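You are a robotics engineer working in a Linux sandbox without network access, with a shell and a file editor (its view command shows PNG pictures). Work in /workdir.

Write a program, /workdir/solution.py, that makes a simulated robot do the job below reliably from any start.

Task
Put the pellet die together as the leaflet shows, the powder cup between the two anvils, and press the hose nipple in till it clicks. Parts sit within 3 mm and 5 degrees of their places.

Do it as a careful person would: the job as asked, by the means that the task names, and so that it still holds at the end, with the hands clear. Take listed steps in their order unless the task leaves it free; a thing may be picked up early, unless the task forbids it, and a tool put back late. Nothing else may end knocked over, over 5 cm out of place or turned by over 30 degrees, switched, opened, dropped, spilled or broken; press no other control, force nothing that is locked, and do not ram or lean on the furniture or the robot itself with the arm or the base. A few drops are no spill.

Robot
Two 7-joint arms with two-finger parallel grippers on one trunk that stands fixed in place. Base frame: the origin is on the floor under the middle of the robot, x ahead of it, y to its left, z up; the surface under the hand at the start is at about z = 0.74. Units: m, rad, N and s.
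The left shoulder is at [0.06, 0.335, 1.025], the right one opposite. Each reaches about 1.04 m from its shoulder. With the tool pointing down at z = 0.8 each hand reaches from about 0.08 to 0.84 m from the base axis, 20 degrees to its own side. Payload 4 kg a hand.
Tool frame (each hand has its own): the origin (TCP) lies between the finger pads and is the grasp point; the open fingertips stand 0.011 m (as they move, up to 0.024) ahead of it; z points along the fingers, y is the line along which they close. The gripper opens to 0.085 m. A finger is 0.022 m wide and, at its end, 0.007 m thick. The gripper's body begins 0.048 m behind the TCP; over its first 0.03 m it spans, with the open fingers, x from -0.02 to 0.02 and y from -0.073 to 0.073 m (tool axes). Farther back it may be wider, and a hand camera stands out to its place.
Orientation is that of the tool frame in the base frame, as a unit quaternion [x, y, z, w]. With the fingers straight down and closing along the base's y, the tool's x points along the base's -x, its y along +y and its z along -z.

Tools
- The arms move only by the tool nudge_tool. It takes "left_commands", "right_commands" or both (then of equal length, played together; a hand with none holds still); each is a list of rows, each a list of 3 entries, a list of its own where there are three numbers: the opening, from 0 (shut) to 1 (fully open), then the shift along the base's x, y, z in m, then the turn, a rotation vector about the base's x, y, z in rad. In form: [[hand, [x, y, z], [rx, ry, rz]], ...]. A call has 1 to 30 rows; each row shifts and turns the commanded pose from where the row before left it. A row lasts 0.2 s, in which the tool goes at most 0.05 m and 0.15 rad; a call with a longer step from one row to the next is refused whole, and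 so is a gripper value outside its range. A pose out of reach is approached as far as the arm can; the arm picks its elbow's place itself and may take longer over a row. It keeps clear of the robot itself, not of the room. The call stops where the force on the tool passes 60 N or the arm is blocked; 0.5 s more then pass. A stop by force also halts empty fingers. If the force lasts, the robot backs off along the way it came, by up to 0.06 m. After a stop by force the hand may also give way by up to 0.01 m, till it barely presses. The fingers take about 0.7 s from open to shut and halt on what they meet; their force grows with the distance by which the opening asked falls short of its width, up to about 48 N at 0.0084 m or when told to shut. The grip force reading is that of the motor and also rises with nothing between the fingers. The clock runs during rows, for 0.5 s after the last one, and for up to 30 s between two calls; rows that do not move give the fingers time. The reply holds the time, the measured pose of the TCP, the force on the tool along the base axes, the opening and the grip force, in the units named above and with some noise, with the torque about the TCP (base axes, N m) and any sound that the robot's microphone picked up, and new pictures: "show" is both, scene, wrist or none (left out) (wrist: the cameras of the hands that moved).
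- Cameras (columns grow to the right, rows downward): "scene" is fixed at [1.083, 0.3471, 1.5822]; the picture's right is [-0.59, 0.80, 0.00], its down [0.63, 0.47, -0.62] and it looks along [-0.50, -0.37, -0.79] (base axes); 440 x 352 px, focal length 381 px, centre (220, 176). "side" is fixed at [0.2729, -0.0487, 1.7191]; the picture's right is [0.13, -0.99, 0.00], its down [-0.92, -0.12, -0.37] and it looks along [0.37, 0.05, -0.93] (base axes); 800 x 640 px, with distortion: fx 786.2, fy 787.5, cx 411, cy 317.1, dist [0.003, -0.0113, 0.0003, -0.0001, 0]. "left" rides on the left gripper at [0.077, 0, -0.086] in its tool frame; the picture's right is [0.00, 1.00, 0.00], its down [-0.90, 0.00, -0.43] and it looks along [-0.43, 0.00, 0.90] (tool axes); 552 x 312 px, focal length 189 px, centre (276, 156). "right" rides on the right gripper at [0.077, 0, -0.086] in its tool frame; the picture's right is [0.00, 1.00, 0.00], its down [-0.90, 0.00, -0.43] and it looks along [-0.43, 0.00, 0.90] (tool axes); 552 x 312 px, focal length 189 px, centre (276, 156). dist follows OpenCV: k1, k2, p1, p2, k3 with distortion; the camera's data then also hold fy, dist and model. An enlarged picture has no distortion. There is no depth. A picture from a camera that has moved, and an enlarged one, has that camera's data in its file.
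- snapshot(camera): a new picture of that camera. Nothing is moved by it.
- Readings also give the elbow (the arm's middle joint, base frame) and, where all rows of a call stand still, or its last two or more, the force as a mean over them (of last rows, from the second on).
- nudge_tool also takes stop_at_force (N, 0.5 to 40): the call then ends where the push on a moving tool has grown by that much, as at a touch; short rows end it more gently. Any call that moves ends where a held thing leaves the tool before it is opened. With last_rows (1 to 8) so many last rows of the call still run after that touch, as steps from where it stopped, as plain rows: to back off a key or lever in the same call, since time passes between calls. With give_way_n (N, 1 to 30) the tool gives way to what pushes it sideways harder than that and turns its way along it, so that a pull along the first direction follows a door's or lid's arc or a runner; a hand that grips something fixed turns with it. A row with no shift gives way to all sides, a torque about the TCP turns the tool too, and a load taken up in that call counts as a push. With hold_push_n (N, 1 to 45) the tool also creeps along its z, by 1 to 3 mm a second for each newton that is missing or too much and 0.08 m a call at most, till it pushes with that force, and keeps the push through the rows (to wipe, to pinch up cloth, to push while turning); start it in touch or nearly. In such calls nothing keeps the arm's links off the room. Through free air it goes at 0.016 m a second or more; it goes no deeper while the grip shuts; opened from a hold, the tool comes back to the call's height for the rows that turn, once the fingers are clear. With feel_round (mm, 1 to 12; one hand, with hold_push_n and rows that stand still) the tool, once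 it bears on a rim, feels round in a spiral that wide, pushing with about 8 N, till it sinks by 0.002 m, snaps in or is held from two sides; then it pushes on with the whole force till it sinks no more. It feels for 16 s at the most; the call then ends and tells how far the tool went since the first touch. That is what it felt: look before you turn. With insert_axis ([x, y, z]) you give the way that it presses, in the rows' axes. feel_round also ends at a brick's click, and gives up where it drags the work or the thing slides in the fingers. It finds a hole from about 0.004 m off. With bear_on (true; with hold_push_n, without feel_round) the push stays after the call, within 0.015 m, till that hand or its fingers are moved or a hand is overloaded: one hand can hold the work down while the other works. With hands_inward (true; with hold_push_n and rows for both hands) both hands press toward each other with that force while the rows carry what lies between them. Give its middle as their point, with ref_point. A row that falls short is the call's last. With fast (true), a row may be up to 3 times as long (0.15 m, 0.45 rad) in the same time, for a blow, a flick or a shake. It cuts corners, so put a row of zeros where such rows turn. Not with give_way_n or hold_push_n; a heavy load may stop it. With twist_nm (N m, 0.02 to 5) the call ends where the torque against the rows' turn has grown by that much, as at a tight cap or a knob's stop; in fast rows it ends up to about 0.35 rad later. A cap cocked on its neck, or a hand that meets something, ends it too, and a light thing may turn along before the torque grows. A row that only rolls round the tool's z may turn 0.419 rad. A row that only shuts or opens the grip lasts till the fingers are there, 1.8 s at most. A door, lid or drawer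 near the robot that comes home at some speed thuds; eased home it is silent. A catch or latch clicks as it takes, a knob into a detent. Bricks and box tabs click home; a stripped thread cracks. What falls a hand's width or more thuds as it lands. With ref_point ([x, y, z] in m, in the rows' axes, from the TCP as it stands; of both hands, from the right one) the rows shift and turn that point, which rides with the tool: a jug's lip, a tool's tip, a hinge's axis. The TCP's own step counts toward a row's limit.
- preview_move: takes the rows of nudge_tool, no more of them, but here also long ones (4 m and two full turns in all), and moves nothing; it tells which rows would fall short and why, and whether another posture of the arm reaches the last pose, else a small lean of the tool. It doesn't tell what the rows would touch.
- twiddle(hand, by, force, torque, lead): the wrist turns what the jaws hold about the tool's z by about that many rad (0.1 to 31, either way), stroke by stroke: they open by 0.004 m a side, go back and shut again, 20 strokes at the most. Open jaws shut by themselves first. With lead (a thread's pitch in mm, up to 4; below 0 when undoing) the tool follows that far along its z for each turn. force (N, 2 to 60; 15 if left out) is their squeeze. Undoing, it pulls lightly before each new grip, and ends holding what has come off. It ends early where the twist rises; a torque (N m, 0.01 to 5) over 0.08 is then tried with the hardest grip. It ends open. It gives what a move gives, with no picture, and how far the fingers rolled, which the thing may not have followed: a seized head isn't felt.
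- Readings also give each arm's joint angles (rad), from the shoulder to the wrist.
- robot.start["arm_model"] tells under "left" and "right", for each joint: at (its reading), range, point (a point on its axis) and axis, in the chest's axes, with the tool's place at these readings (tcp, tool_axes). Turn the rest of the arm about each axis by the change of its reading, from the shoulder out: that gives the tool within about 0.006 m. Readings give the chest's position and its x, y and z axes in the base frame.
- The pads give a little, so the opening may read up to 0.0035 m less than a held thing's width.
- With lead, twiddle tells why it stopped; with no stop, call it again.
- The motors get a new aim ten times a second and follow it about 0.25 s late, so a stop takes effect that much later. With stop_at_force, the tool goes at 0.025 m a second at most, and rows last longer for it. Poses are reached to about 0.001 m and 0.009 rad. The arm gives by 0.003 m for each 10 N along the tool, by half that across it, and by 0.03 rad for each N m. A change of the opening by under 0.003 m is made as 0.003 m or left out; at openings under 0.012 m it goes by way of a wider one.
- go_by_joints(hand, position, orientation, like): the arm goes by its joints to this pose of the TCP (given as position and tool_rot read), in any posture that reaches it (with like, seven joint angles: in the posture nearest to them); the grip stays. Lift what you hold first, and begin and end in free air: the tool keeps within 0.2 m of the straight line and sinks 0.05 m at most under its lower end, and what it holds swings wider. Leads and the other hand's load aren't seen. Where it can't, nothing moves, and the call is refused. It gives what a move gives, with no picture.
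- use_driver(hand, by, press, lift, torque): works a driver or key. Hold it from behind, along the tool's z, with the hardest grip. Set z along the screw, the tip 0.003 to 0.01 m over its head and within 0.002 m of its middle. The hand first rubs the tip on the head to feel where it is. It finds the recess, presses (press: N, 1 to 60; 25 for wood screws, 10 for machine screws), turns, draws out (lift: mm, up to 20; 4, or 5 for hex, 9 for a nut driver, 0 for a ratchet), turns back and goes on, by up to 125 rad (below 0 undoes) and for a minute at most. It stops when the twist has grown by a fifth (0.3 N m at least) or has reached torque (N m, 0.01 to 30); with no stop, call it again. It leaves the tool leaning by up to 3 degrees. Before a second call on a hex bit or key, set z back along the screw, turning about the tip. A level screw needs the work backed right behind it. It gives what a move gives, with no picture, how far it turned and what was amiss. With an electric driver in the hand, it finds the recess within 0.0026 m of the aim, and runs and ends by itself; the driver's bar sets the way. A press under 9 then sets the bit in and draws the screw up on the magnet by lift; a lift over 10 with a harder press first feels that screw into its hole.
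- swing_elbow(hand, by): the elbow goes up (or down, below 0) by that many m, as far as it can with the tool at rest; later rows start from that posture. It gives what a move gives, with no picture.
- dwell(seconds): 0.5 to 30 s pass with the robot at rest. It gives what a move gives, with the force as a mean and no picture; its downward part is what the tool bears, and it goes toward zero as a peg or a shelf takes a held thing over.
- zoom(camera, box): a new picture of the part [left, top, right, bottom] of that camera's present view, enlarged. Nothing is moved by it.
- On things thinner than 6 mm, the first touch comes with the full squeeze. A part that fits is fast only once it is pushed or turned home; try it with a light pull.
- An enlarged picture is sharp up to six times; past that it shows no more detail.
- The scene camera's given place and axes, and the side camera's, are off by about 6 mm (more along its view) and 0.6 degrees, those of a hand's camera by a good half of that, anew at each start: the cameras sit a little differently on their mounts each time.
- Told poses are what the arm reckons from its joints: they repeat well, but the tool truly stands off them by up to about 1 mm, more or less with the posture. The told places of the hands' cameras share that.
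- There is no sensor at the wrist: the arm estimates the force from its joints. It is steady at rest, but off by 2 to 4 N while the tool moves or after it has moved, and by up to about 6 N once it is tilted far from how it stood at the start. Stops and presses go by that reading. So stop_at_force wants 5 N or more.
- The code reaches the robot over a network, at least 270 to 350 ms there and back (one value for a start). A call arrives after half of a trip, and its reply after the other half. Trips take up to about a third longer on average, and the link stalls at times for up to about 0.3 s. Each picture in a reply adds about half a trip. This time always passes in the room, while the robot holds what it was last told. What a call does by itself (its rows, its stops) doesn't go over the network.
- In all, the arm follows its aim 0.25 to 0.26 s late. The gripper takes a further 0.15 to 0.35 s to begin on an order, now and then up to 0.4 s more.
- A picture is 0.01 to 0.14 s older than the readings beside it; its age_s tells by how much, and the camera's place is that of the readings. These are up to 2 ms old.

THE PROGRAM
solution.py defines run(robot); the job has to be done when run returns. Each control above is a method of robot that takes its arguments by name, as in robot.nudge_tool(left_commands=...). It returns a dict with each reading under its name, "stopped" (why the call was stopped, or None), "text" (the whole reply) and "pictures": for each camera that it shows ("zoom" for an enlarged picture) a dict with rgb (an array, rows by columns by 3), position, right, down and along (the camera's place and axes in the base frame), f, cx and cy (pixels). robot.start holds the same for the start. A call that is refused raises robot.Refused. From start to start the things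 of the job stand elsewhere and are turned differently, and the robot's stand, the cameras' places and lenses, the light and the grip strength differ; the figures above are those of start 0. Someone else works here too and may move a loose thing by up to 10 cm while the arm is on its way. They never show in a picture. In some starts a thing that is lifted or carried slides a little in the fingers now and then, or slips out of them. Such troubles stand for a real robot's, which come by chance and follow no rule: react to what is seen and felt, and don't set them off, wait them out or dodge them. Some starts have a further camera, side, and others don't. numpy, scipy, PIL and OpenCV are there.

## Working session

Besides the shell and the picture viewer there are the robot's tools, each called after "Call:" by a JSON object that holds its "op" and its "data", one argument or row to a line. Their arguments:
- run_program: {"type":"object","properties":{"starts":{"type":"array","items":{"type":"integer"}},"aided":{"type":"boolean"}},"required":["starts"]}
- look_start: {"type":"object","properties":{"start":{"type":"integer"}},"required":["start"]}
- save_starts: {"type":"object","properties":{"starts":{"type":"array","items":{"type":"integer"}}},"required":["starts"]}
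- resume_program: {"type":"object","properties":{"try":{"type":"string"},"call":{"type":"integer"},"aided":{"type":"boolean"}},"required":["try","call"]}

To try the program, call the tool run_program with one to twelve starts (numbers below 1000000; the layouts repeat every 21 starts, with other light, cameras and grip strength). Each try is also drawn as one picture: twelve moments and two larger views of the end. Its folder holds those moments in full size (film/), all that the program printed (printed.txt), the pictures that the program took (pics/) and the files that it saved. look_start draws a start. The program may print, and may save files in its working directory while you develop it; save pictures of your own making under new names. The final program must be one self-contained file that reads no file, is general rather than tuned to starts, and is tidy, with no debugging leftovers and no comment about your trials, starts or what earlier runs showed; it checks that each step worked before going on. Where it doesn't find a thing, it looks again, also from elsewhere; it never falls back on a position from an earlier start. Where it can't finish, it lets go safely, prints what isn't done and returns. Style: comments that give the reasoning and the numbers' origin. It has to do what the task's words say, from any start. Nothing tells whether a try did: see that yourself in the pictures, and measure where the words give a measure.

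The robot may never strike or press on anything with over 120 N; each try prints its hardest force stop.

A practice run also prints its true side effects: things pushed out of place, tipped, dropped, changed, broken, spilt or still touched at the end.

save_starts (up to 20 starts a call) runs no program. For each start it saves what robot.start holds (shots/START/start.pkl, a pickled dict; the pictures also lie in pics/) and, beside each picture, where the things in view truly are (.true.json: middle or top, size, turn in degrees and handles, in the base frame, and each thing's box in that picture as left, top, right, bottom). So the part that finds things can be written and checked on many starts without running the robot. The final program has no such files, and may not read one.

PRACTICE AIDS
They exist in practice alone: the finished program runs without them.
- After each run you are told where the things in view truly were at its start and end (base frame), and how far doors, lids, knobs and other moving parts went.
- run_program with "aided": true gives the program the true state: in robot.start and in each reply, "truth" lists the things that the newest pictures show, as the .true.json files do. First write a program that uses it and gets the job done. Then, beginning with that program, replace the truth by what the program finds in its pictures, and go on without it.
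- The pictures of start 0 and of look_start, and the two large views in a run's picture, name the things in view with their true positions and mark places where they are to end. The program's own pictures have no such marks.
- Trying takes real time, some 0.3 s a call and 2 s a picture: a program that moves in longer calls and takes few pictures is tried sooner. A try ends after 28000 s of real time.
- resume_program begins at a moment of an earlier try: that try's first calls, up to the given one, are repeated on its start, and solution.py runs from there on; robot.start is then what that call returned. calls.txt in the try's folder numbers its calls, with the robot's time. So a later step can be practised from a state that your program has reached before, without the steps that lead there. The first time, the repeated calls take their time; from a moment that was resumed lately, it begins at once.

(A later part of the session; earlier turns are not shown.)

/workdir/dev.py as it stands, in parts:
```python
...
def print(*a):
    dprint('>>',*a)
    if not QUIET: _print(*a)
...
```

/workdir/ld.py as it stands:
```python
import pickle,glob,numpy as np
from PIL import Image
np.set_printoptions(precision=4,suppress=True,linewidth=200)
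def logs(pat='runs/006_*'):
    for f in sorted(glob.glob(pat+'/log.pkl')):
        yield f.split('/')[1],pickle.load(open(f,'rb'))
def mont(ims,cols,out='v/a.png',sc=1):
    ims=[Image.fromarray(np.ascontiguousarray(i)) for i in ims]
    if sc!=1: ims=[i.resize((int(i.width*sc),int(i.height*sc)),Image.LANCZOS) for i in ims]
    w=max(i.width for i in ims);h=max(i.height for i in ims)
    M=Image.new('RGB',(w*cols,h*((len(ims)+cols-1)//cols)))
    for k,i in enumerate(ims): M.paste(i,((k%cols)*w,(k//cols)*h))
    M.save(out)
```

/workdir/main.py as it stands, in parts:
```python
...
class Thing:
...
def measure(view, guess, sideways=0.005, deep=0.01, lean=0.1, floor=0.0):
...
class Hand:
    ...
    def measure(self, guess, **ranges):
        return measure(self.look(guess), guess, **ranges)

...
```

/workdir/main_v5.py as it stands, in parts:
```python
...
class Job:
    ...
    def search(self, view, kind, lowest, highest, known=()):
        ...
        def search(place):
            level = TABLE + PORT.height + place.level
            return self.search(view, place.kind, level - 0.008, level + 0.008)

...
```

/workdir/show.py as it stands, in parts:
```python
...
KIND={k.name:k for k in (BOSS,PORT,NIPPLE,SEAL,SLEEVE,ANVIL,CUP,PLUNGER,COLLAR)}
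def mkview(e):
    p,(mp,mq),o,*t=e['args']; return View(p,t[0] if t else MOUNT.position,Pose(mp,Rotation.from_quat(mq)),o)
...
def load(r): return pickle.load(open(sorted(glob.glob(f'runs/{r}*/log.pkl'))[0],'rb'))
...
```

```bash
cd /workdir && cat dev.py && cat scen6.py && cat lg && cat ed.py && ls
```

```text
# ======== DEV ========
import pickle, builtins, traceback
np.set_printoptions(precision=4,suppress=True,linewidth=200)
_LOG=[]; _TXT=open('log.txt','w'); _T={}; _N=[0]
def dprint(*a): builtins.print(*a,file=_TXT,flush=True)
_print=print
def print(*a):
    dprint('>>',*a)
    if not QUIET: _print(*a)
QUIET=False
class Proxy:
    def __init__(s,r): s._r=r; s.start=r.start; s.Refused=r.Refused; s.note(r.start)
    def note(s,r):
        if r.get('truth'):
            d={}
            for t in r['truth']: d.setdefault(t['name'],[]).append(t)
            for k,l in d.items():
                if len(l)>=len(_T.get(k,[])): _T[k]=l
            _T['last']=r['truth']
            for k,l in d.items():
                for i,t in enumerate(l): _T.setdefault('all',{})[k,i]=t
    def __getattr__(s,n):
        def f(**k):
            _N[0]+=1
            r=getattr(s._r,n)(**k); s.note(r)
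            if n not in('zoom','snapshot'):
                ex=[l for l in r['text'].split('\n') if not any(l.startswith(a) for a in ('clock','left_','right_','chest')) and 'joints allow' not in l]
                side='left' if 'left_commands' in k or k.get('hand')=='left' else 'right'
                rows=k.get(side+'_commands',[[0]])
                dprint(f"  #{_N[0]} t{r.get('clock')} {n[:5]} {side[0]} n{len(rows)} ask{rows[-1][0]*85:.1f}",{a:b for a,b in k.items() if 'commands' not in a and a not in('insert_axis','position','orientation','like')} or '',r.get(side+'_position'),'F',r.get(side+'_contact_force'),'o',r.get(side+'_opening'),'g',r.get(side+'_grip_force'),' | '.join(ex)[:330],'J',np.round(r.get(side+'_joint angles',0),1).tolist())
            else:
                s.pic=list(r['pictures'].values())[0]
            return r
        return f
_vinit=View.__init__
def _vi(s,picture,told,mount,opening):
    _vinit(s,picture,told,mount,opening); s.args=(picture,(mount.position,mount.rotation.as_quat()),opening,told); s.call=_N[0]; s.truth=_T.get('last')
View.__init__=_vi
_measure=measure; _fit=fine_fit; _B=[None]
def fine_fit(*a):
    r=_fit(*a)
    if _B[0] is None or r.support>_B[0].support: _B[0]=r
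    return r
def measure(view,guess,*a,**k):
    if a: return _measure(view,guess,*a)
    _B[0]=None
    res=_measure(view,guess,**k); r=res or _B[0]
    if r is None: dprint(f'  #{view.call} MEAS none'); return res
    tr=[t for t in (view.truth or []) if guess.kind.name in t['name']]
    e=''
    if tr:
        t=min(tr,key=lambda t:np.linalg.norm(np.array(t['centre'])-r.top)); c=np.array(t['centre'])
        e=f"err {((r.top-r.axis*guess.kind.height/2-c)*1e3).round(1)} tt {t['tilt']}"
    import sys
    who=sys._getframe(1).f_code.co_name
    if who=='measure': who=sys._getframe(2).f_code.co_name
    dprint(f"  #{view.call} MEAS {who} {guess.kind.name.split()[-1]} {'ok' if res else 'NO'} sup {r.support:.2f} top {r.top} d {((r.top-guess.top)*1e3).round(1)} lean {r.lean:.1f}",e)
    _LOG.append(dict(tag='meas',who=who,ok=bool(res),call=view.call,args=view.args,kind=guess.kind.name,guess=(guess.top.copy(),guess.axis.copy()),rings=guess.kind.rings,k=k,res=(r.top.copy(),r.axis.copy(),r.support),truth=view.truth))
    return res
_cand=candidates
def candidates(view,kind,level):
    if not any(e['tag']=='wide' and e['call']==view.call for e in _LOG): _LOG.append(dict(tag='wide',call=view.call,args=view.args,truth=view.truth))
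    return _cand(view,kind,level)
_plan=Job.plan
def _pl(s,step,*a,**k):
    t=_plan(s,step,*a,**k); dprint('PLAN',step.kind.name,s.hand.side,np.degrees([s.hand.heading,s.hand.tilt]).round(),t.kind.grip.aside or '','rests' if k else ''); return t
Job.plan=_pl
def _peek(s):
    dprint('  PEEK',_N[0],[(t['name'].split()[-1],t['centre'],t['tilt']) for t in _T.get('last',[]) if s.centre is not None and apart(np.array(t['centre']),s.centre)<.07 and t['name'].endswith(STEPS[len(s.done)].kind.name)])
Job.peek=_peek
_sq=Job.square_up
def _squ(s,seen):
    _sq(s,seen); dprint('SQUARE',s.hand.side,np.degrees([s.hand.heading,s.hand.tilt]).round())
Job.square_up=_squ
_sv=Job.find
def _surv(s,needed):
    try: _sv(s,needed)
    finally:
        if s.done or _N[0]>60: print('  lies',[(t['name'].split()[-1],t['centre'],t['tilt']) for t in _T.get('all',{}).values() if needed.name in t['name']])
Job.find=_surv
_ap=any_pose
def any_pose(view,kind,point):
    r=_ap(view,kind,point)
    tr=[t for t in (view.truth or []) if kind.name in t['name']]
    dprint(f"  #{view.call} ANY {kind.name} at {point}",r and f"sup {r.support:.2f} mid {r.middle} lean {r.lean:.0f}",[(t['centre'],t['tilt']) for t in tr])
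    _LOG.append(dict(tag='any',who='any',call=view.call,args=view.args,kind=kind.name,point=point,truth=view.truth,**(dict(res=(r.top,r.axis,r.support)) if r else {})))
    return r
_cal=Hand.calibrate
def _calib(s):
    ok=_cal(s)
    if not ok: print('NOT CALIBRATED')
    return ok
Hand.calibrate=_calib
_run=run
def run(robot):
    P=Proxy(robot)
    try: _run(P)
    except Exception:
        dprint(traceback.format_exc()); _print(traceback.format_exc()[-150:])
    pickle.dump(_LOG,open('log.pkl','wb'))

_ins=Job.insert; _S={}
def _insert(job,step):
    k=[i for i,s in enumerate(STEPS) if s is step][0]
    if k in _S['drop']:
        _S['drop'].remove(k); rng=_S['rng']; h=job.hand; pp=job.placing_pose
        a=rng.uniform(0,6.28); tilt=Rotation.from_rotvec(np.radians(rng.uniform(12,22))*np.array([np.cos(a),np.sin(a),0]))
        guide=job.seat(step.guide); _,h.heading=job.release_heading(h,step,h.tilt); job.look_over(guide); h.check_hold()
        seen=h.measure(guide,sideways=0.006,deep=0.006,lean=0.01)
        seat=Thing(step.kind,seen.top+step.kind.height*UP,UP); pose=pp(seat)
        pose=Pose(seen.top+tilt.apply(pose.position-seen.top),tilt*pose.rotation)
        job.travel(pose.shifted(0.012*UP)); h.lower(pose.shifted(-0.004*UP)); h.let_go(); job.peek(); h.rise(0.03)
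        return
    _ins(job,step)
Job.insert=_insert
_run2=run
def run(robot):
    _S['rng']=rng=np.random.default_rng(round(robot.start['right_position'][0]*1e4))
    _S['drop']=[3,4,5]
    del STEPS[6:]
    _run2(robot)
#!/bin/bash
# lg run [from [to]]   (J=1 keeps joints)
sed 's/; the commanded pose now.* J / J /; s/the force on the tool changed by as much as was asked/FORCE/; s/stride//; s/nudge //; s/stop_at_force/saf/; s/, / /g; s/^  //' $(ls -d runs/$1* | head -1)/log.txt | ( [ -n "$J" ] && cat || sed 's/ J \[.*//' ) | cut -c1-260 | sed -n "${2:-1},${3:-\$}p"
class F:
    def __init__(s,n): s.n=n; s.s=open(n).read()
    def rep(s,a,b,n=1):
        assert s.s.count(a)==n,(a,s.s.count(a)); s.s=s.s.replace(a,b)
    def between(s,a,b,new):
        i=s.s.index(a); j=s.s.index(b,i); s.s=s.s[:i]+new+s.s[j:]
    def __enter__(s): return s
    def __exit__(s,t,*a):
        if t is None: open(s.n,'w').write(s.s)
aid.py
c89.py
cal.pkl
cal.py
ccol.py
cl.py
dev.py
e1.py
e2.py
ed.py
ev.py
ev2.py
fs.py
fs2.py
fs3.pkl
fs3.py
fs4.py
fs5.py
fs6.py
ik.py
ld.py
lg
lib0.py
log.txt
lst.py
lst2.py
main.py
main_old.py
main_v2.py
main_v3.py
main_v4.py
main_v5.py
main_v6.py
mont.py
pics
runs
sany.py
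scen1.py
scen2.py
scen3.py
scen4.py
scen5.py
scen6.py
shots
show.py
solution.py
start0
t1.py
t10.py
t2.py
t3.py
t4.py
t5.py
t6.py
t7.py
t8.py
t9.py
v
vis.py
```

```bash
cd /workdir && ls runs | tail -30; for d in runs/034*; do echo == $d; grep -n "held up" $d/log.txt | head; done
```

```text
029_start89
029_start95
030_start7
030_start95
031_start7
031_start95
032_start3
032_start44
032_start45
032_start46
032_start47
032_start48
032_start7
032_start95
033_start100
033_start101
033_start102
033_start103
033_start104
033_start105
033_start106
033_start107
033_start108
033_start97
033_start98
033_start99
034_start101
034_start104
034_start97
034_start99
== runs/034_start101
== runs/034_start104
272:>> Trying again: the right hand was held up on its way.
== runs/034_start97
269:>> Trying again: the right hand was held up on its way.
373:>> Trying again: the right hand was held up on its way.
375:>> Trying again: the right hand was held up on its way.
== runs/034_start99
274:>> Trying again: the right hand was held up on its way.
328:>> Trying again: the right hand was held up on its way.
```

```bash
cd /workdir && J=1 ./lg 034_start104 255 274; echo; J=1 ./lg 034_start99 262 276;  echo; J=1 ./lg 034_start99 320 329; echo; J=1 ./lg 034_start97 260 270
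```

```text
#222 t334.5 l n4 ask50.0  [0.677 0.1788 0.8974] F [1.3 0.0 -0.6] o 0.0501 g 0.1  J [0.1 0.9 -0.3 0.9 0.2 1.3 1.0]
#223 MEAS inspect anvil ok sup 0.97 top [0.6873 0.1089 0.7896] d [ 0.4  0.9 -0.2] lean 4.6 err [-0.1  0.5 -0.4] tt 0
PEEK 223 [('anvil' [0.687 0.108 0.783] 0)]
#224 t338.3 l n11 ask50.0  [0.56 0.401 0.9807] F [0.8 -0.7 -1.6] o 0.0501 g 0.0  J [-0.2 0.3 -0.0 1.7 -0.1 0.8 0.2]
PLAN powder cup right [13. 16.]  
#225 t340.7 r n8 ask44.0  [0.6136 -0.2093 0.8635] F [0.0 -1.1 0.3] o 0.0445 g 0.1  J [-0.1 0.7 -0.6 1.6 0.6 0.7 -0.5]
#226 MEAS aim_at cup ok sup 1.00 top [ 0.6589 -0.1938  0.7587] d [ 0.1  0.6 -0.6] lean 0.8 err [-1.  -1.8  0.7] tt 0
#227 t343.1 r n5 ask44.0  [0.6575 -0.1941 0.7918] F [-1.3 -0.4 1.0] o 0.0445 g 0.0  J [-0.1 0.9 -0.5 1.5 0.7 0.6 -0.5]
#228 MEAS aim_at cup ok sup 1.00 top [ 0.6589 -0.1933  0.7584] d [-0.1  0.4 -0.3] lean 0.3 err [-1.1 -1.4  0.4] tt 0
#229 t345.5 r n5 ask44.0 {'saf': 8} [0.6577 -0.1935 0.7776] F [-0.6 -0.2 2.0] o 0.0445 g 0.0  J [-0.0 0.9 -0.5 1.5 0.7 0.6 -0.5]
#230 t347.1 r n1 ask28.5  [0.658 -0.1936 0.7781] F [-0.6 -0.2 2.0] o 0.0319 g 17.8  J [-0.0 0.9 -0.5 1.5 0.7 0.6 -0.5]
#231 t348.7 r n3 ask28.5  [0.658 -0.1938 0.8] F [-1.1 -1.1 0.5] o 0.0319 g 18.4  J [-0.1 0.9 -0.5 1.5 0.7 0.6 -0.5]
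#232 MEAS check_hold cup ok sup 1.00 top [ 0.659  -0.193   0.7801] d [1.1 0.3 0.1] lean 0.4 err [-0.9 -1.   0.1] tt 0
#233 t352.5 r n12 ask28.5  [0.6462 0.0741 0.8704] F [0.1 -0.8 -1.3] o 0.0319 g 18.1  J [0.4 1.0 -0.6 1.0 0.6 1.0 -0.3]
#234 MEAS check_hold cup ok sup 1.00 top [0.6468 0.0756 0.8506] d [0.  0.  0.1] lean 0.6 err [-1.2 -1.4  0.6] tt 0
#235 MEAS _insert sleeve ok sup 0.98 top [0.6862 0.1071 0.8249] d [-0.7 -0.9  0. ] lean 0.1 err [-0.8 -0.9 -0.1] tt 0
#236 t355.6 r n5 ask28.5  [0.6744 0.1068 0.8733] F [-0.8 0.2 -0.1] o 0.0319 g 18.4 right hand out of reach approached as far as the arm can: row 4 (row 4: the arm is stretched; short by 0.015 m and 0.087 rad) J [0.7 1.3 -0.5 0.2 0.7 1.6 -0.1]
>> Trying again: the right hand was held up on its way.
#237 t357.7 r n4 ask28.5  [0.6461 0.0752 0.8708] F [-0.4 -0.7 0.4] o 0.0319 g 18.5  J [0.4 1.0 -0.6 1.0 0.6 1.0 -0.3]
#238 MEAS check_hold cup ok sup 0.98 top [0.6471 0.0755 0.8511] d [ 0. -0.  0.] lean 0.7 err [-0.8 -0.5  0.1] tt 1

#231 t355.3 r n7 ask44.0  [0.6294 -0.1864 0.8627] F [1.0 1.2 0.9] o 0.0444 g 0.0  J [-0.1 0.7 -0.6 1.7 0.7 0.6 -0.5]
#232 MEAS aim_at cup ok sup 1.00 top [ 0.6679 -0.179   0.759 ] d [ 0.3 -1.  -0.8] lean 0.8 err [-0.1  1.   1. ] tt 0
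#233 t357.9 r n6 ask44.0  [0.6637 -0.1798 0.7927] F [1.4 -0.1 1.4] o 0.0444 g 0.2  J [-0.0 0.9 -0.4 1.6 0.7 0.5 -0.6]
#234 MEAS aim_at cup ok sup 1.00 top [ 0.668  -0.1793  0.7589] d [ 0.1 -0.3 -0.2] lean 0.2 err [-0.   0.7  0.9] tt 0
#235 t360.3 r n5 ask44.0 {'saf': 8} [0.6659 -0.1799 0.7783] F [1.8 1.2 3.2] o 0.0444 g 0.0  J [-0.0 0.9 -0.4 1.6 0.7 0.5 -0.6]
#236 t361.7 r n1 ask28.5  [0.6659 -0.18 0.7787] F [1.6 1.1 3.1] o 0.0315 g 17.3  J [-0.0 0.9 -0.4 1.6 0.7 0.5 -0.6]
#237 t363.2 r n3 ask28.5  [0.6659 -0.1803 0.8008] F [0.8 0.1 2.1] o 0.0315 g 16.8  J [-0.0 0.9 -0.5 1.6 0.8 0.5 -0.6]
#238 MEAS check_hold cup ok sup 0.99 top [ 0.6681 -0.1797  0.7806] d [ 0.2 -0.1 -0.3] lean 0.3 err [0.1 0.3 0.6] tt 0
#239 t367.7 r n12 ask28.5  [0.663 0.0837 0.871] F [1.1 -0.8 1.6] o 0.0315 g 17.5  J [0.3 1.0 -0.6 1.0 0.7 0.9 -0.4]
#240 MEAS check_hold cup ok sup 0.95 top [0.6649 0.0846 0.8509] d [0.  0.  0.1] lean 0.4 err [-1.1  0.6  0.9] tt 0
#241 MEAS _insert sleeve ok sup 0.98 top [0.706  0.1115 0.8254] d [-0.4 -1.4  0.9] lean 0.1 err [-0.9  0.5  0.4] tt 0
#242 t370.9 r n4 ask28.5  [0.7021 0.0996 0.8743] F [0.1 0.5 0.8] o 0.0315 g 17.4 right hand out of reach approached as far as the arm can: row 3 (row 3: joint 4 at its end (1 is at the shoulder); short by 0.015 m and 0.105 rad) J [0.5 1.4 -0.8 0.1 0.5 1.6 0.0]
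>> Trying again: the right hand was held up on its way.
#243 t373.6 r n3 ask28.5  [0.6624 0.0838 0.8691] F [3.3 0.5 0.8] o 0.0315 g 17.5  J [0.4 1.0 -0.6 1.0 0.7 0.9 -0.4]
#244 MEAS check_hold cup ok sup 0.97 top [0.6643 0.0846 0.8495] d [0. 0. 0.] lean 0.2 err [-0.7  0.6  0.5] tt 1

#281 t432.6 r n5 ask44.0 {'saf': 8} [0.682 -0.2774 0.8074] F [0.5 1.1 0.9] o 0.0448 g 0.1  J [-0.2 0.8 -0.4 1.6 0.7 0.4 -0.6]
#282 t434.8 r n1 ask26.0  [0.6821 -0.2771 0.8079] F [0.3 1.6 0.7] o 0.0318 g 36.0  J [-0.2 0.8 -0.4 1.6 0.7 0.4 -0.6]
#283 t436.2 r n3 ask26.0  [0.6819 -0.2777 0.8296] F [1.7 0.2 -0.6] o 0.0318 g 35.3  J [-0.2 0.8 -0.4 1.6 0.7 0.5 -0.6]
#284 MEAS check_hold anvil ok sup 0.72 top [ 0.6855 -0.2767  0.8098] d [-0.1  0.1 -1.8] lean 4.1 err [-27.  -86.7  49.9] tt 0
#285 t440.9 r n15 ask26.0  [0.6643 0.0831 0.8752] F [0.4 -0.3 0.5] o 0.0315 g 34.6  J [0.4 1.0 -0.6 1.0 0.7 0.9 -0.3]
#286 MEAS check_hold anvil ok sup 0.77 top [0.6667 0.0847 0.8555] d [0.1 0.  0.3] lean 6.7 err [-41.  -26.8  65.5] tt 0
#287 MEAS _insert sleeve ok sup 0.97 top [0.7063 0.1118 0.8254] d [0.1 0.3 0.1] lean 0.1 err [-0.7  0.9  0.4] tt 0
#288 t443.9 r n3 ask26.0  [0.6999 0.1019 0.8791] F [-2.7 -2.1 2.1] o 0.0315 g 33.9 right hand out of reach approached as far as the arm can: row 2 (row 2: the arm is stretched; short by 0.015 m and 0.07 rad) J [0.5 1.3 -0.7 0.2 0.5 1.5 -0.0]
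>> Trying again: the right hand was held up on its way.
#289 t445.9 r n2 ask26.0  [0.6652 0.0836 0.8734] F [1.1 -1.5 -1.5] o 0.0315 g 33.9  J [0.4 1.0 -0.6 1.0 0.6 0.9 -0.3]

#228 t353.1 r n6 ask44.0 {'saf': 8} [0.713 -0.1853 0.7776] F [-0.9 -0.1 2.0] o 0.044 g 0.1  J [-0.0 1.0 -0.5 1.3 0.7 0.7 -0.5]
#229 t354.8 r n1 ask26.0  [0.7132 -0.1855 0.7779] F [-0.9 0.0 2.1] o 0.032 g 30.3  J [-0.0 1.0 -0.5 1.3 0.7 0.7 -0.4]
#230 t356.2 r n3 ask26.0  [0.7127 -0.1855 0.8006] F [-0.1 0.0 -0.9] o 0.032 g 29.6  J [-0.1 1.0 -0.6 1.3 0.7 0.8 -0.4]
#231 MEAS check_hold anvil ok sup 0.92 top [ 0.7139 -0.1846  0.7822] d [0.4 0.  0.3] lean 0.4 err [-1.1 -0.6  0.2] tt 0
#232 t359.9 r n11 ask26.0  [0.6228 0.0359 0.876] F [0.7 -0.3 0.8] o 0.032 g 30.3  J [0.3 0.9 -0.7 1.2 0.7 0.9 -0.4]
#233 MEAS check_hold anvil ok sup 0.89 top [0.6232 0.0366 0.8579] d [-0.1 -0.  -0.2] lean 0.7 err [-0.7 -0.5 -0.1] tt 0
#234 MEAS insert sleeve ok sup 0.82 top [0.6624 0.0683 0.8246] d [-0.3  0.3 -0.4] lean 0.1 err [-0.6 -0.7 -0.4] tt 0
#235 t362.5 r n3 ask26.0  [0.6618 0.0676 0.8689] F [-3.1 -2.5 11.6] o 0.0316 g 30.3  J [0.3 1.0 -0.7 1.0 0.7 1.0 -0.3]
#236 t363.6 r n1 ask26.0  [0.6628 0.0686 0.8689] F [-3.2 -3.1 20.3] o 0.0316 g 29.6  J [0.3 1.0 -0.7 1.0 0.7 1.0 -0.3]
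>> Trying again: the right hand was held up on its way.
#237 t365.2 r n3 ask26.0  [0.6206 0.0338 0.8601] F [0.3 0.0 0.7] o 0.0316 g 29.4  J [0.3 0.9 -0.7 1.2 0.7 0.9 -0.4]
```

```bash
cd /workdir && cat show.py; for s in 101 104 99; do echo == $s; ./lg 034_start$s | grep -E "MEAS (inspect|press)|PEEK|>>|SQUARE|hold_push" | grep -v -E "nipple|seal|sleeve" | head -50 | cut -c1-170; done
```

```text
import sys
from ld import *
import main
from main import *
KIND={k.name:k for k in (BOSS,PORT,NIPPLE,SEAL,SLEEVE,ANVIL,CUP,PLUNGER,COLLAR)}
def mkview(e):
    p,(mp,mq),o,*t=e['args']; return View(p,t[0] if t else MOUNT.position,Pose(mp,Rotation.from_quat(mq)),o)
def draw(e,th=None,dots=True):
    v=mkview(e); im=e['args'][0]['rgb'].copy()
    im=np.clip(255*(im/255.)**0.7,0,255).astype(np.uint8)
    if 'res' in e and dots:
        th=th or Thing(replace(KIND[e['kind']],rings=e.get('rings',KIND[e['kind']].rings)),e['res'][0],e['res'][1])
        if th.kind.name!='hose nipple' and (v.position-th.middle)@th.axis<0: th=th.flipped()
        pts=visible_edges(v,th,32)
        for p in v.project(pts[0]) if pts else []:
            cv2.circle(im,(int(round(p[0])),int(round(p[1]))),1,(0,255,0),-1)
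    cv2.putText(im,f"{e['call']} {e.get('who','')} {e['res'][2] if 'res' in e else 0:.2f}",(4,16),0,.55,(255,0,255),2)
    return im
def load(r): return pickle.load(open(sorted(glob.glob(f'runs/{r}*/log.pkl'))[0],'rb'))
if __name__=='__main__':
    ims=[]
    for a in sys.argv[1:]:
        r,c=a.split(':'); L=load(r); cs=[int(x) for x in c.split(',')]
        ims+=[draw(e) for e in L if e['call'] in cs and 'args' in e]
    mont(ims,3,'v/a.png',0.9)
== 101
SQUARE left [-17.   0.]
#52 t82.4 l n10 ask0.0 {'hold_push_n': 18 'give_way_n': 3} [0.6819 0.0178 0.8164] F [-1.2 0.8 16.6] o 0.0 g 33.7 heard: snap
SQUARE left [-33.   0.]
#83 t124.0 l n10 ask39.0 {'hold_push_n': 15 'give_way_n': 3} [0.6833 0.0674 0.7983] F [-1.5 0.8 14.8] o 0.0395 g 1.6 
#84 t126.8 l n10 ask39.0 {'hold_push_n': 25 'give_way_n': 3} [0.6837 0.067 0.789] F [-0.5 -0.1 23.8] o 0.0399 g 4.1 
#85 t129.7 l n10 ask39.0 {'hold_push_n': 30 'give_way_n': 3} [0.684 0.0671 0.7888] F [-0.8 0.3 30.0] o 0.0403 g 6.4 
>> Trying again: the fingers did not close on the die anvil alone.
#118 MEAS inspect anvil ok sup 0.64 top [0.6836 0.0683 0.7865] d [ 0.1 -0.2 -2.6] lean 5.0 err [ 28.  176.5  26.5] tt 0
PEEK 118 []
#119 MEAS inspect base ok sup 0.95 top [0.6834 0.0682 0.7747] d [-0.  -0.3 -0.4] lean 0.1 err [-0.6  0.3 -1.3] tt 0
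>>   lies [('anvil' [0.655 -0.108 0.753] 0) ('anvil' [0.715 -0.185 0.753] 0)]
PEEK 136 [('anvil' [0.684 0.068 0.826] 19)]
#139 MEAS inspect anvil NO sup 0.20 top [0.6862 0.064  0.7967] d [ 2.7 -4.5  7.6] lean 20.8 err [  3.5  -6.1 -35.9] tt 19
PEEK 139 [('anvil' [0.684 0.068 0.826] 19)]
#140 MEAS inspect base NO sup 0.14 top [0.6859 0.0623 0.7729] d [ 2.4 -6.2 -2.2] lean 0.0 err [ 1.9 -5.7 -3.1] tt 0
#142 MEAS inspect anvil ok sup 0.70 top [0.683  0.0688 0.8419] d [-0.5  0.3  9.8] lean 5.3 err [-0.4  0.6  8.9] tt 19
SQUARE left [-103.    0.]
#144 MEAS press anvil ok sup 0.71 top [0.6837 0.0693 0.8423] d [0.7 0.4 0.4] lean 6.5 err [0.4 0.9 9.3] tt 19
#150 t221.9 l n10 ask0.0 {'hold_push_n': 8 'give_way_n': 3} [0.6843 0.0689 0.858] F [-1.2 0.4 6.4] o 0.0 g 31.8 
#154 MEAS inspect anvil NO sup 0.17 top [0.6791 0.0656 0.7938] d [-4.4 -2.9  4.7] lean 17.6 err [ -6.4  -3.9 -38.9] tt 16
PEEK 154 [('anvil' [0.684 0.068 0.826] 16)]
#155 MEAS inspect base NO sup 0.14 top [0.6892 0.0713 0.7753] d [5.7 2.8 0.2] lean 0.0 err [ 5.2  3.3 -0.7] tt 0
#157 MEAS inspect anvil ok sup 0.66 top [0.6816 0.0701 0.8319] d [-1.8  1.6 -0.2] lean 11.0 err [-1.2  1.4 -1. ] tt 16
SQUARE left [57.  0.]
#159 MEAS press anvil ok sup 0.82 top [0.6817 0.0687 0.8315] d [ 0.  -1.4 -0.3] lean 15.0 err [-0.8 -0.2 -1.2] tt 16
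#164 t244.5 l n10 ask0.0 {'hold_push_n': 15 'give_way_n': 3} [0.6826 0.0687 0.8133] F [-0.5 1.7 7.7] o 0.0 g 34.2 
#168 MEAS inspect anvil ok sup 1.00 top [0.6836 0.0672 0.7891] d [ 0.1 -1.3  0.1] lean 0.7 err [-0.5 -0.8 -0.9] tt 0
PEEK 168 [('anvil' [0.684 0.068 0.783] 0)]
PEEK 183 [('cup' [0.684 0.068 0.796] 0)]
#186 MEAS inspect cup ok sup 0.89 top [0.6832 0.0676 0.8016] d [-0.3 -0.9  0.5] lean 2.2 err [-0.6 -0.4 -0.4] tt 0
PEEK 186 [('cup' [0.684 0.068 0.796] 0)]
>> Trying again: the fingers did not close on the die anvil alone.
#196 MEAS inspect anvil ok sup 0.65 top [0.6836 0.0684 0.8124] d [ 0.1 -0.1 -2.6] lean 4.4 err [-0.7 -0.  22.4] tt 0
PEEK 196 [('anvil' [0.684 0.068 0.783] 0)]
#197 MEAS inspect cup ok sup 0.98 top [0.6835 0.0681 0.8017] d [ 0.  -0.4  0.7] lean 0.0 err [-0.5  0.1 -0.3] tt 0
>>   lies [('anvil' [0.684 0.068 0.783] 0) ('anvil' [0.715 -0.185 0.753] 0)]
>> Trying again: the fingers did not close on the die anvil alone.
#210 MEAS inspect anvil ok sup 0.59 top [0.6834 0.067  0.807 ] d [-0.1 -1.5 -8.1] lean 12.7 err [-1.9 -0.2 17.1] tt 0
PEEK 210 [('anvil' [0.684 0.068 0.783] 0)]
#211 MEAS inspect cup ok sup 0.93 top [0.6832 0.0675 0.8019] d [-0.3 -1.   0.8] lean 0.0 err [-0.8 -0.5 -0.1] tt 0
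>>   lies [('anvil' [0.684 0.068 0.783] 0) ('anvil' [0.715 -0.185 0.753] 0)]
>> Trying again: the fingers did not close on the die anvil alone.
#224 MEAS inspect anvil ok sup 0.59 top [0.6841 0.0675 0.8062] d [ 0.7 -1.  -8.9] lean 11.4 err [-0.7 -1.6 16.3] tt 0
PEEK 224 [('anvil' [0.684 0.068 0.783] 0)]
#225 MEAS inspect cup ok sup 0.85 top [0.6836 0.0675 0.8013] d [ 0.1 -1.   0.3] lean 0.0 err [-0.4 -0.5 -0.7] tt 0
>>   lies [('anvil' [0.684 0.068 0.783] 0) ('anvil' [0.715 -0.185 0.753] 0)]
>> Trying again: the fingers did not close on the die anvil alone.
#238 MEAS inspect anvil ok sup 0.58 top [0.6828 0.0677 0.8079] d [-0.7 -0.8 -7.1] lean 13.9 err [-1.6  1.3 18.2] tt 0
PEEK 238 [('anvil' [0.684 0.068 0.783] 0)]
#239 MEAS inspect cup ok sup 0.96 top [0.6831 0.0683 0.8018] d [-0.4 -0.2  0.8] lean 0.0 err [-0.9  0.3 -0.2] tt 0
== 104
SQUARE left [-24.   0.]
#45 t76.4 l n10 ask0.0 {'hold_push_n': 18 'give_way_n': 3} [0.6926 0.0567 0.8175] F [-2.0 -0.4 18.0] o 0.0 g 38.1 
#46 t79.3 l n10 ask0.0 {'hold_push_n': 24 'give_way_n': 3} [0.6907 0.0576 0.8167] F [-2.6 0.8 23.3] o 0.0 g 38.6 heard: snap
SQUARE left [30.  0.]
#95 t152.0 l n10 ask39.0 {'hold_push_n': 15 'give_way_n': 3} [0.6871 0.1085 0.7987] F [-1.5 0.0 14.3] o 0.04 g 2.9 
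#96 t154.8 l n10 ask39.0 {'hold_push_n': 25 'give_way_n': 3} [0.687 0.1083 0.7892] F [-0.8 0.2 23.8] o 0.04 g 4.3 
#97 t157.7 l n10 ask39.0 {'hold_push_n': 30 'give_way_n': 3} [0.6872 0.1079 0.789] F [-1.3 0.3 30.4] o 0.0409 g 7.2 
>> Trying again: the die anvil is no longer where it was.
#123 MEAS inspect anvil ok sup 0.59 top [0.687  0.108  0.7874] d [ 0.1  0.  -2.4] lean 8.0 err [ 25.3 223.6  27.5] tt 0
PEEK 123 []
#124 MEAS inspect base ok sup 0.91 top [0.6868 0.1081 0.7753] d [-0.1  0.1 -0.5] lean 0.4 err [-0.2  0.3 -0.7] tt 0
>>   lies [('anvil' [0.661 -0.115 0.753] 0) ('anvil' [0.727 -0.187 0.753] 0)]
>> Trying again: the fingers did not close on the die anvil alone.
#143 MEAS inspect anvil ok sup 0.57 top [0.6868 0.1082 0.7873] d [-0.1  0.2 -2.6] lean 5.4 err [ 26.3 222.8  27.3] tt 0
PEEK 143 []
#144 MEAS inspect base ok sup 0.91 top [0.6868 0.108  0.7753] d [-0.1 -0.  -0.6] lean 0.3 err [-0.2  0.1 -0.7] tt 0
>>   lies [('anvil' [0.661 -0.115 0.753] 0) ('anvil' [0.727 -0.187 0.753] 0)]
PEEK 162 [('anvil' [0.687 0.108 0.826] 17)]
#165 MEAS inspect anvil NO sup 0.20 top [0.6845 0.1044 0.7976] d [-2.4 -3.6  7.7] lean 13.6 err [ -3.1  -5.1 -35.3] tt 17
PEEK 165 [('anvil' [0.687 0.108 0.826] 17)]
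#166 MEAS inspect base NO sup 0.15 top [0.6896 0.1018 0.7788] d [ 2.7 -6.3  3. ] lean 0.0 err [ 2.6 -6.2  2.8] tt 0
#168 MEAS inspect anvil ok sup 0.66 top [0.6868 0.1082 0.8422] d [-0.1  0.2  9.4] lean 6.8 err [0.5 0.6 9.3] tt 17
SQUARE left [-60.   0.]
#170 MEAS press anvil ok sup 0.65 top [0.6867 0.1085 0.8421] d [-0.1  0.3 -0.1] lean 5.4 err [0.3 0.5 9.1] tt 17
#174 t271.7 l n10 ask0.0 {'hold_push_n': 8 'give_way_n': 3} [0.6878 0.1076 0.8578] F [-0.3 -0.5 7.9] o 0.0 g 38.3 
#178 MEAS inspect anvil NO sup 0.17 top [0.6851 0.1037 0.7951] d [-1.8 -4.3  5.3] lean 18.5 err [ -3.3  -6.  -37.5] tt 15
PEEK 178 [('anvil' [0.687 0.108 0.826] 15)]
#179 MEAS inspect base NO sup 0.12 top [0.6913 0.1055 0.7703] d [ 4.4 -2.5 -5.5] lean 0.0 err [ 4.3 -2.5 -5.7] tt 0
#181 MEAS inspect anvil ok sup 0.90 top [0.6851 0.1075 0.8319] d [-1.8 -0.5 -1. ] lean 14.5 err [-0.4  0.4 -0.9] tt 15
SQUARE left [-60.   0.]
#183 MEAS press anvil ok sup 0.88 top [0.6851 0.1075 0.8321] d [0.  0.  0.2] lean 14.7 err [-0.4  0.5 -0.7] tt 15
#187 t288.8 l n10 ask0.0 {'hold_push_n': 15 'give_way_n': 3} [0.6849 0.1072 0.8571] F [-1.0 0.1 15.3] o 0.0 g 38.5 
#191 MEAS inspect anvil NO sup 0.17 top [0.6822 0.1096 0.7993] d [-4.7  1.6  9.5] lean 19.1 err [ -7.1   1.9 -33.3] tt 15
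PEEK 191 [('anvil' [0.687 0.108 0.826] 15)]
#192 MEAS inspect base NO sup 0.11 top [0.6849 0.1017 0.7788] d [-2.  -6.3  3. ] lean 0.0 err [-2.1 -6.3  2.8] tt 0
#194 MEAS inspect anvil ok sup 0.85 top [0.6852 0.1076 0.832 ] d [-1.7 -0.4 -0.8] lean 14.8 err [-0.3  0.5 -0.8] tt 15
>> Trying again: the die anvil does not go home.
#196 MEAS inspect anvil NO sup 0.19 top [0.6857 0.1034 0.7944] d [-1.2 -4.6  4.6] lean 18.8 err [ -1.3  -6.8 -38.2] tt 15
PEEK 196 [('anvil' [0.687 0.108 0.826] 15)]
#197 MEAS inspect base NO sup 0.12 top [0.6911 0.1054 0.7706] d [ 4.2 -2.7 -5.2] lean 0.0 err [ 4.1 -2.6 -5.4] tt 0
#199 MEAS inspect anvil ok sup 0.85 top [0.6853 0.1073 0.832 ] d [-1.6 -0.7 -0.8] lean 14.7 err [-0.2  0.3 -0.8] tt 15
SQUARE left [-60.   0.]
#201 MEAS press anvil ok sup 0.87 top [0.6851 0.1072 0.8318] d [-0.2 -0.2 -0.2] lean 14.7 err [-0.4  0.1 -0.9] tt 15
#207 t312.0 l n10 ask0.0 {'hold_push_n': 8 'give_way_n': 3} [0.6852 0.1073 0.8572] F [-1.3 1.1 7.7] o 0.0 g 36.5 
#211 MEAS inspect anvil NO sup 0.17 top [0.6855 0.1039 0.795 ] d [-1.4 -4.1  5.2] lean 12.6 err [ -1.8  -5.6 -37.8] tt 15
PEEK 211 [('anvil' [0.687 0.108 0.826] 15)]
#212 MEAS inspect base NO sup 0.14 top [0.6847 0.1013 0.7728] d [-2.2 -6.7 -3.1] lean 0.0 err [-2.3 -6.7 -3.2] tt 0
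#214 MEAS inspect anvil ok sup 0.64 top [0.687  0.1084 0.8421] d [0.1 0.4 9.3] lean 6.0 err [0.7 0.4 9.2] tt 15
SQUARE left [-80.   0.]
#216 MEAS press anvil ok sup 0.67 top [0.6871 0.1081 0.8425] d [ 0.1 -0.3  0.4] lean 6.5 err [0.3 0.8 9.5] tt 15
== 99
SQUARE left [-23.   0.]
#53 t89.4 l n10 ask0.0 {'hold_push_n': 18 'give_way_n': 3} [0.6776 0.0721 0.8174] F [-1.8 0.9 17.5] o 0.0 g 49.5 
#54 t92.2 l n10 ask0.0 {'hold_push_n': 24 'give_way_n': 3} [0.6775 0.0717 0.8172] F [-1.8 0.3 24.6] o 0.0 g 50.3 
#55 t95.0 l n10 ask0.0 {'hold_push_n': 30 'give_way_n': 3} [0.6766 0.0726 0.8164] F [-2.2 0.7 30.5] o 0.0 g 49.8 heard: snap
SQUARE left [31.  0.]
#88 t140.1 l n10 ask39.0 {'hold_push_n': 15 'give_way_n': 3} [0.7071 0.1118 0.7911] F [-0.6 0.3 12.3] o 0.0399 g 1.7 
#89 t142.9 l n10 ask39.0 {'hold_push_n': 25 'give_way_n': 3} [0.7066 0.1118 0.7892] F [-1.7 -0.7 24.4] o 0.0392 g 3.8 
#90 t145.8 l n10 ask39.0 {'hold_push_n': 30 'give_way_n': 3} [0.7065 0.1116 0.7892] F [-0.3 -1.5 30.3] o 0.0392 g 5.8 
PEEK 105 []
PEEK 153 [('anvil' [0.707 0.111 0.826] 17)]
#156 MEAS inspect anvil NO sup 0.17 top [0.7086 0.1081 0.7976] d [ 2.2 -4.7  8.2] lean 20.0 err [  2.   -5.2 -34.9] tt 17
PEEK 156 [('anvil' [0.707 0.111 0.826] 17)]
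#157 MEAS inspect base NO sup 0.11 top [0.7015 0.1092 0.7733] d [-5.  -3.7 -2.1] lean 0.0 err [-5.5 -1.8 -2.7] tt 0
#159 MEAS inspect anvil ok sup 0.90 top [0.7092 0.1125 0.8322] d [ 2.8 -0.4 -0.2] lean 17.3 err [ 0.2  2.  -0.5] tt 17
SQUARE left [-99.   0.]
#161 MEAS press anvil ok sup 0.94 top [0.7102 0.112  0.8322] d [ 1.  -0.5  0. ] lean 17.4 err [ 1.2  1.5 -0.5] tt 17
#166 t262.6 l n10 ask0.0 {'hold_push_n': 8 'give_way_n': 3} [0.7111 0.1121 0.8564] F [1.8 -0.5 7.9] o 0.0 g 48.3 
#170 MEAS inspect anvil NO sup 0.14 top [0.7024 0.1122 0.7947] d [-4.  -0.7  5.3] lean 18.1 err [ -6.7   0.8 -37.9] tt 15
PEEK 170 [('anvil' [0.707 0.111 0.826] 15)]
#171 MEAS inspect base NO sup 0.14 top [0.7023 0.1182 0.7728] d [-4.2  5.3 -2.7] lean 0.0 err [-4.7  7.2 -3.2] tt 0
#173 MEAS inspect anvil ok sup 0.93 top [0.71   0.1122 0.8322] d [ 3.6 -0.7 -0.2] lean 15.3 err [ 1.2  1.4 -0.5] tt 15
SQUARE left [-99.   0.]
#175 MEAS press anvil ok sup 0.94 top [0.7102 0.1123 0.8323] d [0.2 0.1 0. ] lean 15.2 err [ 1.3  1.5 -0.5] tt 15
#179 t281.8 l n10 ask0.0 {'hold_push_n': 15 'give_way_n': 3} [0.7101 0.1116 0.8566] F [-0.4 2.2 14.5] o 0.0 g 47.8 
#183 MEAS inspect anvil NO sup 0.18 top [0.7017 0.112  0.7945] d [-4.7 -0.9  5.1] lean 8.4 err [ -4.6   0.3 -38.4] tt 16
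PEEK 183 [('anvil' [0.707 0.111 0.826] 16)]
#184 MEAS inspect base NO sup 0.15 top [0.7033 0.1175 0.7818] d [-3.1  4.7  6.3] lean 0.0 err [-3.7  6.6  5.8] tt 0
#186 MEAS inspect anvil ok sup 0.94 top [0.71   0.1119 0.8321] d [ 3.6 -1.  -0.3] lean 15.9 err [ 1.1  1.1 -0.7] tt 16
>> Trying again: the die anvil does not go home.
#188 MEAS inspect anvil NO sup 0.18 top [0.7019 0.1124 0.7938] d [-4.5 -0.5  4.3] lean 1.7 err [ -4.9   1.4 -39.2] tt 16
PEEK 188 [('anvil' [0.707 0.111 0.826] 16)]
#189 MEAS inspect base NO sup 0.12 top [0.7025 0.1175 0.7824] d [-3.9  4.7  6.9] lean 0.0 err [-4.5  6.5  6.4] tt 0
#191 MEAS inspect anvil ok sup 0.90 top [0.7102 0.1121 0.832 ] d [ 3.8 -0.8 -0.4] lean 16.0 err [ 1.3  1.4 -0.7] tt 16
SQUARE left [-99.   0.]
#193 MEAS press anvil ok sup 0.93 top [0.7102 0.1119 0.8323] d [-0.  -0.2  0.3] lean 15.9 err [ 1.3  1.2 -0.4] tt 16
#197 t302.6 l n10 ask0.0 {'hold_push_n': 8 'give_way_n': 3} [0.71 0.1113 0.8568] F [-0.2 2.3 7.8] o 0.0 g 48.2 
#201 MEAS inspect anvil NO sup 0.16 top [0.7033 0.1168 0.7972] d [-3.1  3.9  7.8] lean 15.6 err [ -2.8   4.1 -35.6] tt 14
PEEK 201 [('anvil' [0.707 0.111 0.826] 14)]
#202 MEAS inspect base NO sup 0.14 top [0.7021 0.1164 0.7801] d [-4.4  3.5  4.7] lean 0.0 err [-4.9  5.4  4.1] tt 0
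#204 MEAS inspect anvil ok sup 0.93 top [0.71   0.1123 0.832 ] d [ 3.6 -0.6 -0.4] lean 14.1 err [ 1.3  1.5 -0.7] tt 14
SQUARE left [-99.   0.]
#206 MEAS press anvil ok sup 0.94 top [0.7101 0.1123 0.832 ] d [ 0.1  0.  -0. ] lean 14.1 err [ 1.4  1.5 -0.8] tt 14
#211 t321.8 l n10 ask0.0 {'hold_push_n': 15 'give_way_n': 3} [0.7085 0.1116 0.8135] F [-2.0 0.0 4.4] o 0.0 g 49.9 
#214 MEAS inspect anvil ok sup 1.00 top [0.7076 0.1125 0.7898] d [ 1.2 -0.4  0.3] lean 0.3 err [ 0.6  1.4 -0.2] tt 0
PEEK 214 [('anvil' [0.707 0.111 0.783] 0)]
>> Trying again: the powder cup has slipped out of the fingers.
#223 MEAS inspect cup ok sup 0.66 top [0.7066 0.1135 0.7941] d [ 0.2  0.7 -7.3] lean 13.9 err [ 38.2 292.1  36.2] tt 0
PEEK 223 []
#224 MEAS inspect anvil ok sup 1.00 top [0.707  0.1132 0.7894] d [0.6 0.3 0. ] lean 0.1 err [ 0.   2.2 -0.6] tt 0
>>   lies [('cup' [0.668 -0.18 0.752] 0)]
```

```bash
cd /workdir && for k in seal anvil cup collar plunger sleeve nipple; do echo -n "$k: "; cat runs/03[0-3]*/log.txt runs/02[5-9]*/log.txt | grep "MEAS examine $k ok" | python3 -c "
import sys,re,numpy as np
v=[]
for l in sys.stdin:
    m=re.search(r'sup (\S+) top \[(.*?)\] d \[(.*?)\] lean (\S+) err \[(.*?)\]',l)
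    if not m: continue
    e=np.array(m[5].split(),float)
    if np.linalg.norm(e[:2])<6: v.append((float(m[3].split()[2]),e[2]))
v=np.array(v); print(len(v),np.percentile(v[:,0],[0,5,50,95,100]).round(1),np.percentile(v[:,1],[0,5,50,95,100]).round(1))
"; done
```

```text
seal: 73 [-7.4 -2.5  3.8  7.1 31.2] [-2.7 -2.3 -1.2 -0.3  0.5]
anvil: 47 [-7.  -5.7 -0.4  0.6  0.9] [-2.9 -2.  -0.4  0.6  0.9]
cup: 27 [0.  0.9 1.4 1.9 1.9] [0.  0.9 1.4 1.9 1.9]
collar: 31 [-8.1 -8.  -7.2 -0.2  0.3] [-2.1 -2.  -1.2  0.4  1.1]
plunger: 27 [-8.  -7.3 -5.5 -2.6 -2. ] [-2.  -1.3  0.5  3.4  4. ]
sleeve: 25 [-7.7 -7.4 -6.2 -1.4 -0.8] [-1.7 -1.4 -0.5  1.1  1.2]
nipple: 36 [-16.6 -12.3   4.7   9.1  10. ] [-16.9 -12.8   1.2   5.6   6.5]
```

```bash
cd /workdir && cat > t11.py <<'E'
from show import *
import main
for run in ['034_start101','034_start104','034_start99','034_start97','033_start104']:
    L=load(run)
    for e in L:
        if e['tag']=='meas' and e['who']=='inspect' and e['k'].get('sideways')==0.012:
            v=mkview(e); g=Thing(KIND[e['kind']],*e['guess'])
            tr=[t for t in e['truth'] if e['kind'] in t['name'] and t['centre'][2]>0.81]
            if not tr: continue
            out=[]
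            for deep in (0.004,0.006):
                r=measure(v,g,sideways=0.012,deep=deep)
                out.append(r and f"{r.support:.2f} z{r.top[2]:.4f} l{r.lean:.0f}")
            print(run,e['call'],tr[0]['centre'][2],tr[0]['tilt'],f"was {e['res'][2]:.2f} z{e['res'][0][2]:.4f}",out,flush=True)
E
timeout 550 python3 t11.py
```

```text
034_start101 142 0.826 19 was 0.70 z0.8419 ['0.74 z0.8314 l18', '0.70 z0.8419 l5']
034_start101 157 0.826 16 was 0.66 z0.8319 ['0.88 z0.8315 l16', '0.88 z0.8315 l16']
034_start104 168 0.826 17 was 0.66 z0.8422 ['0.89 z0.8323 l17', '0.86 z0.8324 l17']
034_start104 181 0.826 15 was 0.90 z0.8319 ['0.90 z0.8319 l14', '0.90 z0.8319 l14']
034_start104 194 0.826 15 was 0.85 z0.8320 ['0.85 z0.8320 l15', '0.85 z0.8320 l15']
034_start104 199 0.826 15 was 0.85 z0.8320 ['0.85 z0.8320 l15', '0.85 z0.8320 l15']
034_start104 214 0.826 15 was 0.64 z0.8421 ['0.86 z0.8322 l14', '0.86 z0.8322 l14']
034_start104 360 0.825 12 was 0.70 z0.8323 ['0.71 z0.8322 l10', '0.71 z0.8322 l10']
034_start99 159 0.826 17 was 0.90 z0.8322 ['0.90 z0.8322 l17', '0.90 z0.8322 l17']
034_start99 173 0.826 15 was 0.93 z0.8322 ['0.94 z0.8322 l15', '0.93 z0.8322 l15']
034_start99 186 0.826 16 was 0.94 z0.8321 ['0.94 z0.8321 l16', '0.94 z0.8321 l16']
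034_start99 191 0.826 16 was 0.90 z0.8320 ['0.91 z0.8320 l16', '0.91 z0.8320 l16']
034_start99 204 0.826 14 was 0.93 z0.8320 ['0.93 z0.8320 l14', '0.93 z0.8320 l14']
034_start97 143 0.827 76 was 0.63 z0.8426 [None, '0.59 z0.8424 l1']
034_start97 155 0.827 81 was 0.67 z0.8428 [None, None]
034_start97 170 0.827 87 was 0.62 z0.8426 [None, None]
034_start97 192 0.827 87 was 0.60 z0.8426 [None, None]
034_start97 204 0.827 89 was 0.65 z0.8426 [None, None]
034_start97 219 0.827 89 was 0.61 z0.8422 [None, None]
034_start97 254 0.829 77 was 0.26 z0.8473 [None, None]
034_start97 279 0.829 77 was 0.27 z0.8461 [None, None]
034_start97 319 0.829 77 was 0.24 z0.8462 [None, None]
034_start97 344 0.829 77 was 0.23 z0.8460 [None, None]
034_start97 361 0.829 77 was 0.26 z0.8450 [None, None]
034_start97 385 0.829 77 was 0.27 z0.8461 [None, None]
033_start104 146 0.826 20 was 0.68 z0.8416 [None, '0.68 z0.8415 l2']
033_start104 286 0.826 20 was 0.70 z0.8430 ['0.81 z0.8325 l19', '0.69 z0.8428 l3']
033_start104 302 0.826 14 was 0.55 z0.8417 ['0.60 z0.8394 l16', '0.61 z0.8396 l16']
033_start104 456 0.826 14 was 0.68 z0.8333 ['0.77 z0.8320 l13', '0.77 z0.8320 l13']
033_start104 602 0.826 14 was 0.69 z0.8335 ['0.76 z0.8321 l13', '0.76 z0.8321 l13']
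033_start104 752 0.826 14 was 0.66 z0.8333 ['0.79 z0.8321 l13', '0.79 z0.8321 l13']
033_start104 906 0.826 14 was 0.68 z0.8331 ['0.78 z0.8320 l13', '0.78 z0.8320 l13']
033_start104 1056 0.826 14 was 0.67 z0.8336 ['0.77 z0.8322 l13', '0.77 z0.8322 l13']
033_start104 1214 0.826 14 was 0.67 z0.8409 ['0.76 z0.8321 l13', '0.76 z0.8321 l13']
033_start104 1367 0.826 14 was 0.68 z0.8331 ['0.77 z0.8321 l13', '0.77 z0.8321 l13']
```

```bash
cd /workdir && for r in 019 020 021 022 023 024 025 026 027 028 033; do echo "== $r: $(ls -d runs/$r* | wc -l)"; cat runs/$r*/log.txt | grep ">> " | grep -v lies | sed 's/>> //' | sort | uniq -c | sort -rn | head -8; done; ls runs/033_start97
```

```text
== 019: 12
     29 Trying again: the base seal does not go home.
      1 Trying again: the powder cup is no longer where it was.
      1 Trying again: the die sleeve is no longer where it was.
      1 Trying again: the die anvil is no longer where it was.
== 020: 6
      1 Trying again: the die sleeve is no longer where it was.
      1 Trying again: the die sleeve does not go in.
== 021: 12
      7 Trying again: the powder cup does not go in.
      5 Trying again: the powder cup is not to be seen.
      4 Trying again: the hose nipple does not go home.
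      3 Trying again: the right hand was held up on its way.
      3 Trying again: the left hand was held up on its way.
      3 Trying again: the die anvil is no longer where it was.
      3 Trying again: the base seal has left the fingers.
      2 Trying again: the hose nipple has left the fingers.
== 022: 1
== 023: 12
      5 Trying again: the powder cup is not to be seen.
      2 Trying again: the sealing collar has slipped out of the fingers.
      2 Trying again: the powder cup has slipped out of the fingers.
      2 Trying again: the die sleeve has slipped out of the fingers.
      2 Trying again: the die anvil has slipped out of the fingers.
      1 Trying again: the left hand was held up on its way.
      1 Trying again: the die sleeve is no longer where it was.
      1 Trying again: the die plunger is no longer where it was.
== 024: 5
      1 KIND powder cup
      1 KIND hose nipple
      1 KIND die sleeve
      1 KIND die plunger
      1 KIND die anvil
== 025: 10
      2 the left hand was held up on its way
      2 the hose nipple has slipped out of the fingers
      1 the die sleeve is no longer where it was
      1 the die sleeve has slipped out of the fingers
      1 the die anvil is no longer where it was
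      1 [('sleeve', 90), ('cup', 180), ('plunger', 90), ('nipple', 90)]
      1 [('sleeve', 90), ('collar', 180), ('anvil', 180), ('plunger', 90), ('nipple', 90)]
      1 [('sleeve', 90), ('collar', 180), ('anvil', 14), ('plunger', 90), ('nipple', 90)]
== 026: 4
      8 Trying again: the right hand was held up on its way.
      4 Trying again: the powder cup is no longer where it was.
      4 Trying again: the fingers met something beside the powder cup.
      3 Trying again: TEST DROP powder cup.
      2 Trying again: TEST DROP hose nipple.
      2 Trying again: TEST DROP die sleeve.
      2 Trying again: TEST DROP die anvil.
      1 Trying again: the right hand cannot get up.
== 027: 8
     10 Trying again: the right hand was held up on its way.
      7 Trying again: TEST DROP powder cup.
      6 Trying again: the powder cup is not to be seen.
      6 Trying again: the die plunger is no longer where it was.
      5 Trying again: the powder cup is no longer where it was.
      5 Trying again: the die anvil has slipped out of the fingers.
      4 Trying again: TEST DROP die sleeve.
      4 Trying again: TEST DROP die plunger.
== 028: 12
      6 Trying again: the base seal is no longer where it was.
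      4 Trying again: the die plunger has slipped out of the fingers.
      3 Trying again: the die sleeve has slipped out of the fingers.
      3 Trying again: the die anvil has slipped out of the fingers.
      2 Trying again: the hose nipple has slipped out of the fingers.
      2 Trying again: the fingers met something beside the base seal.
      2 Trying again: the base seal has slipped out of the fingers.
      1 Trying again: the powder cup is no longer where it was.
== 033: 12
     12 Trying again: the die anvil is not to be seen.
      6 Trying again: the die anvil has slipped out of the fingers.
      2 Trying again: the sealing collar is no longer where it was.
      2 Trying again: the sealing collar has slipped out of the fingers.
      2 Trying again: the hose nipple has slipped out of the fingers.
      2 Trying again: the die sleeve has slipped out of the fingers.
      2 Trying again: the die anvil is no longer where it was.
      2 Trying again: the base seal has slipped out of the fingers.
calls.txt
film
film.png
log.pkl
log.txt
pics
printed.txt
solution.pycat: 'runs/022*/log.txt': No such file or directory
```

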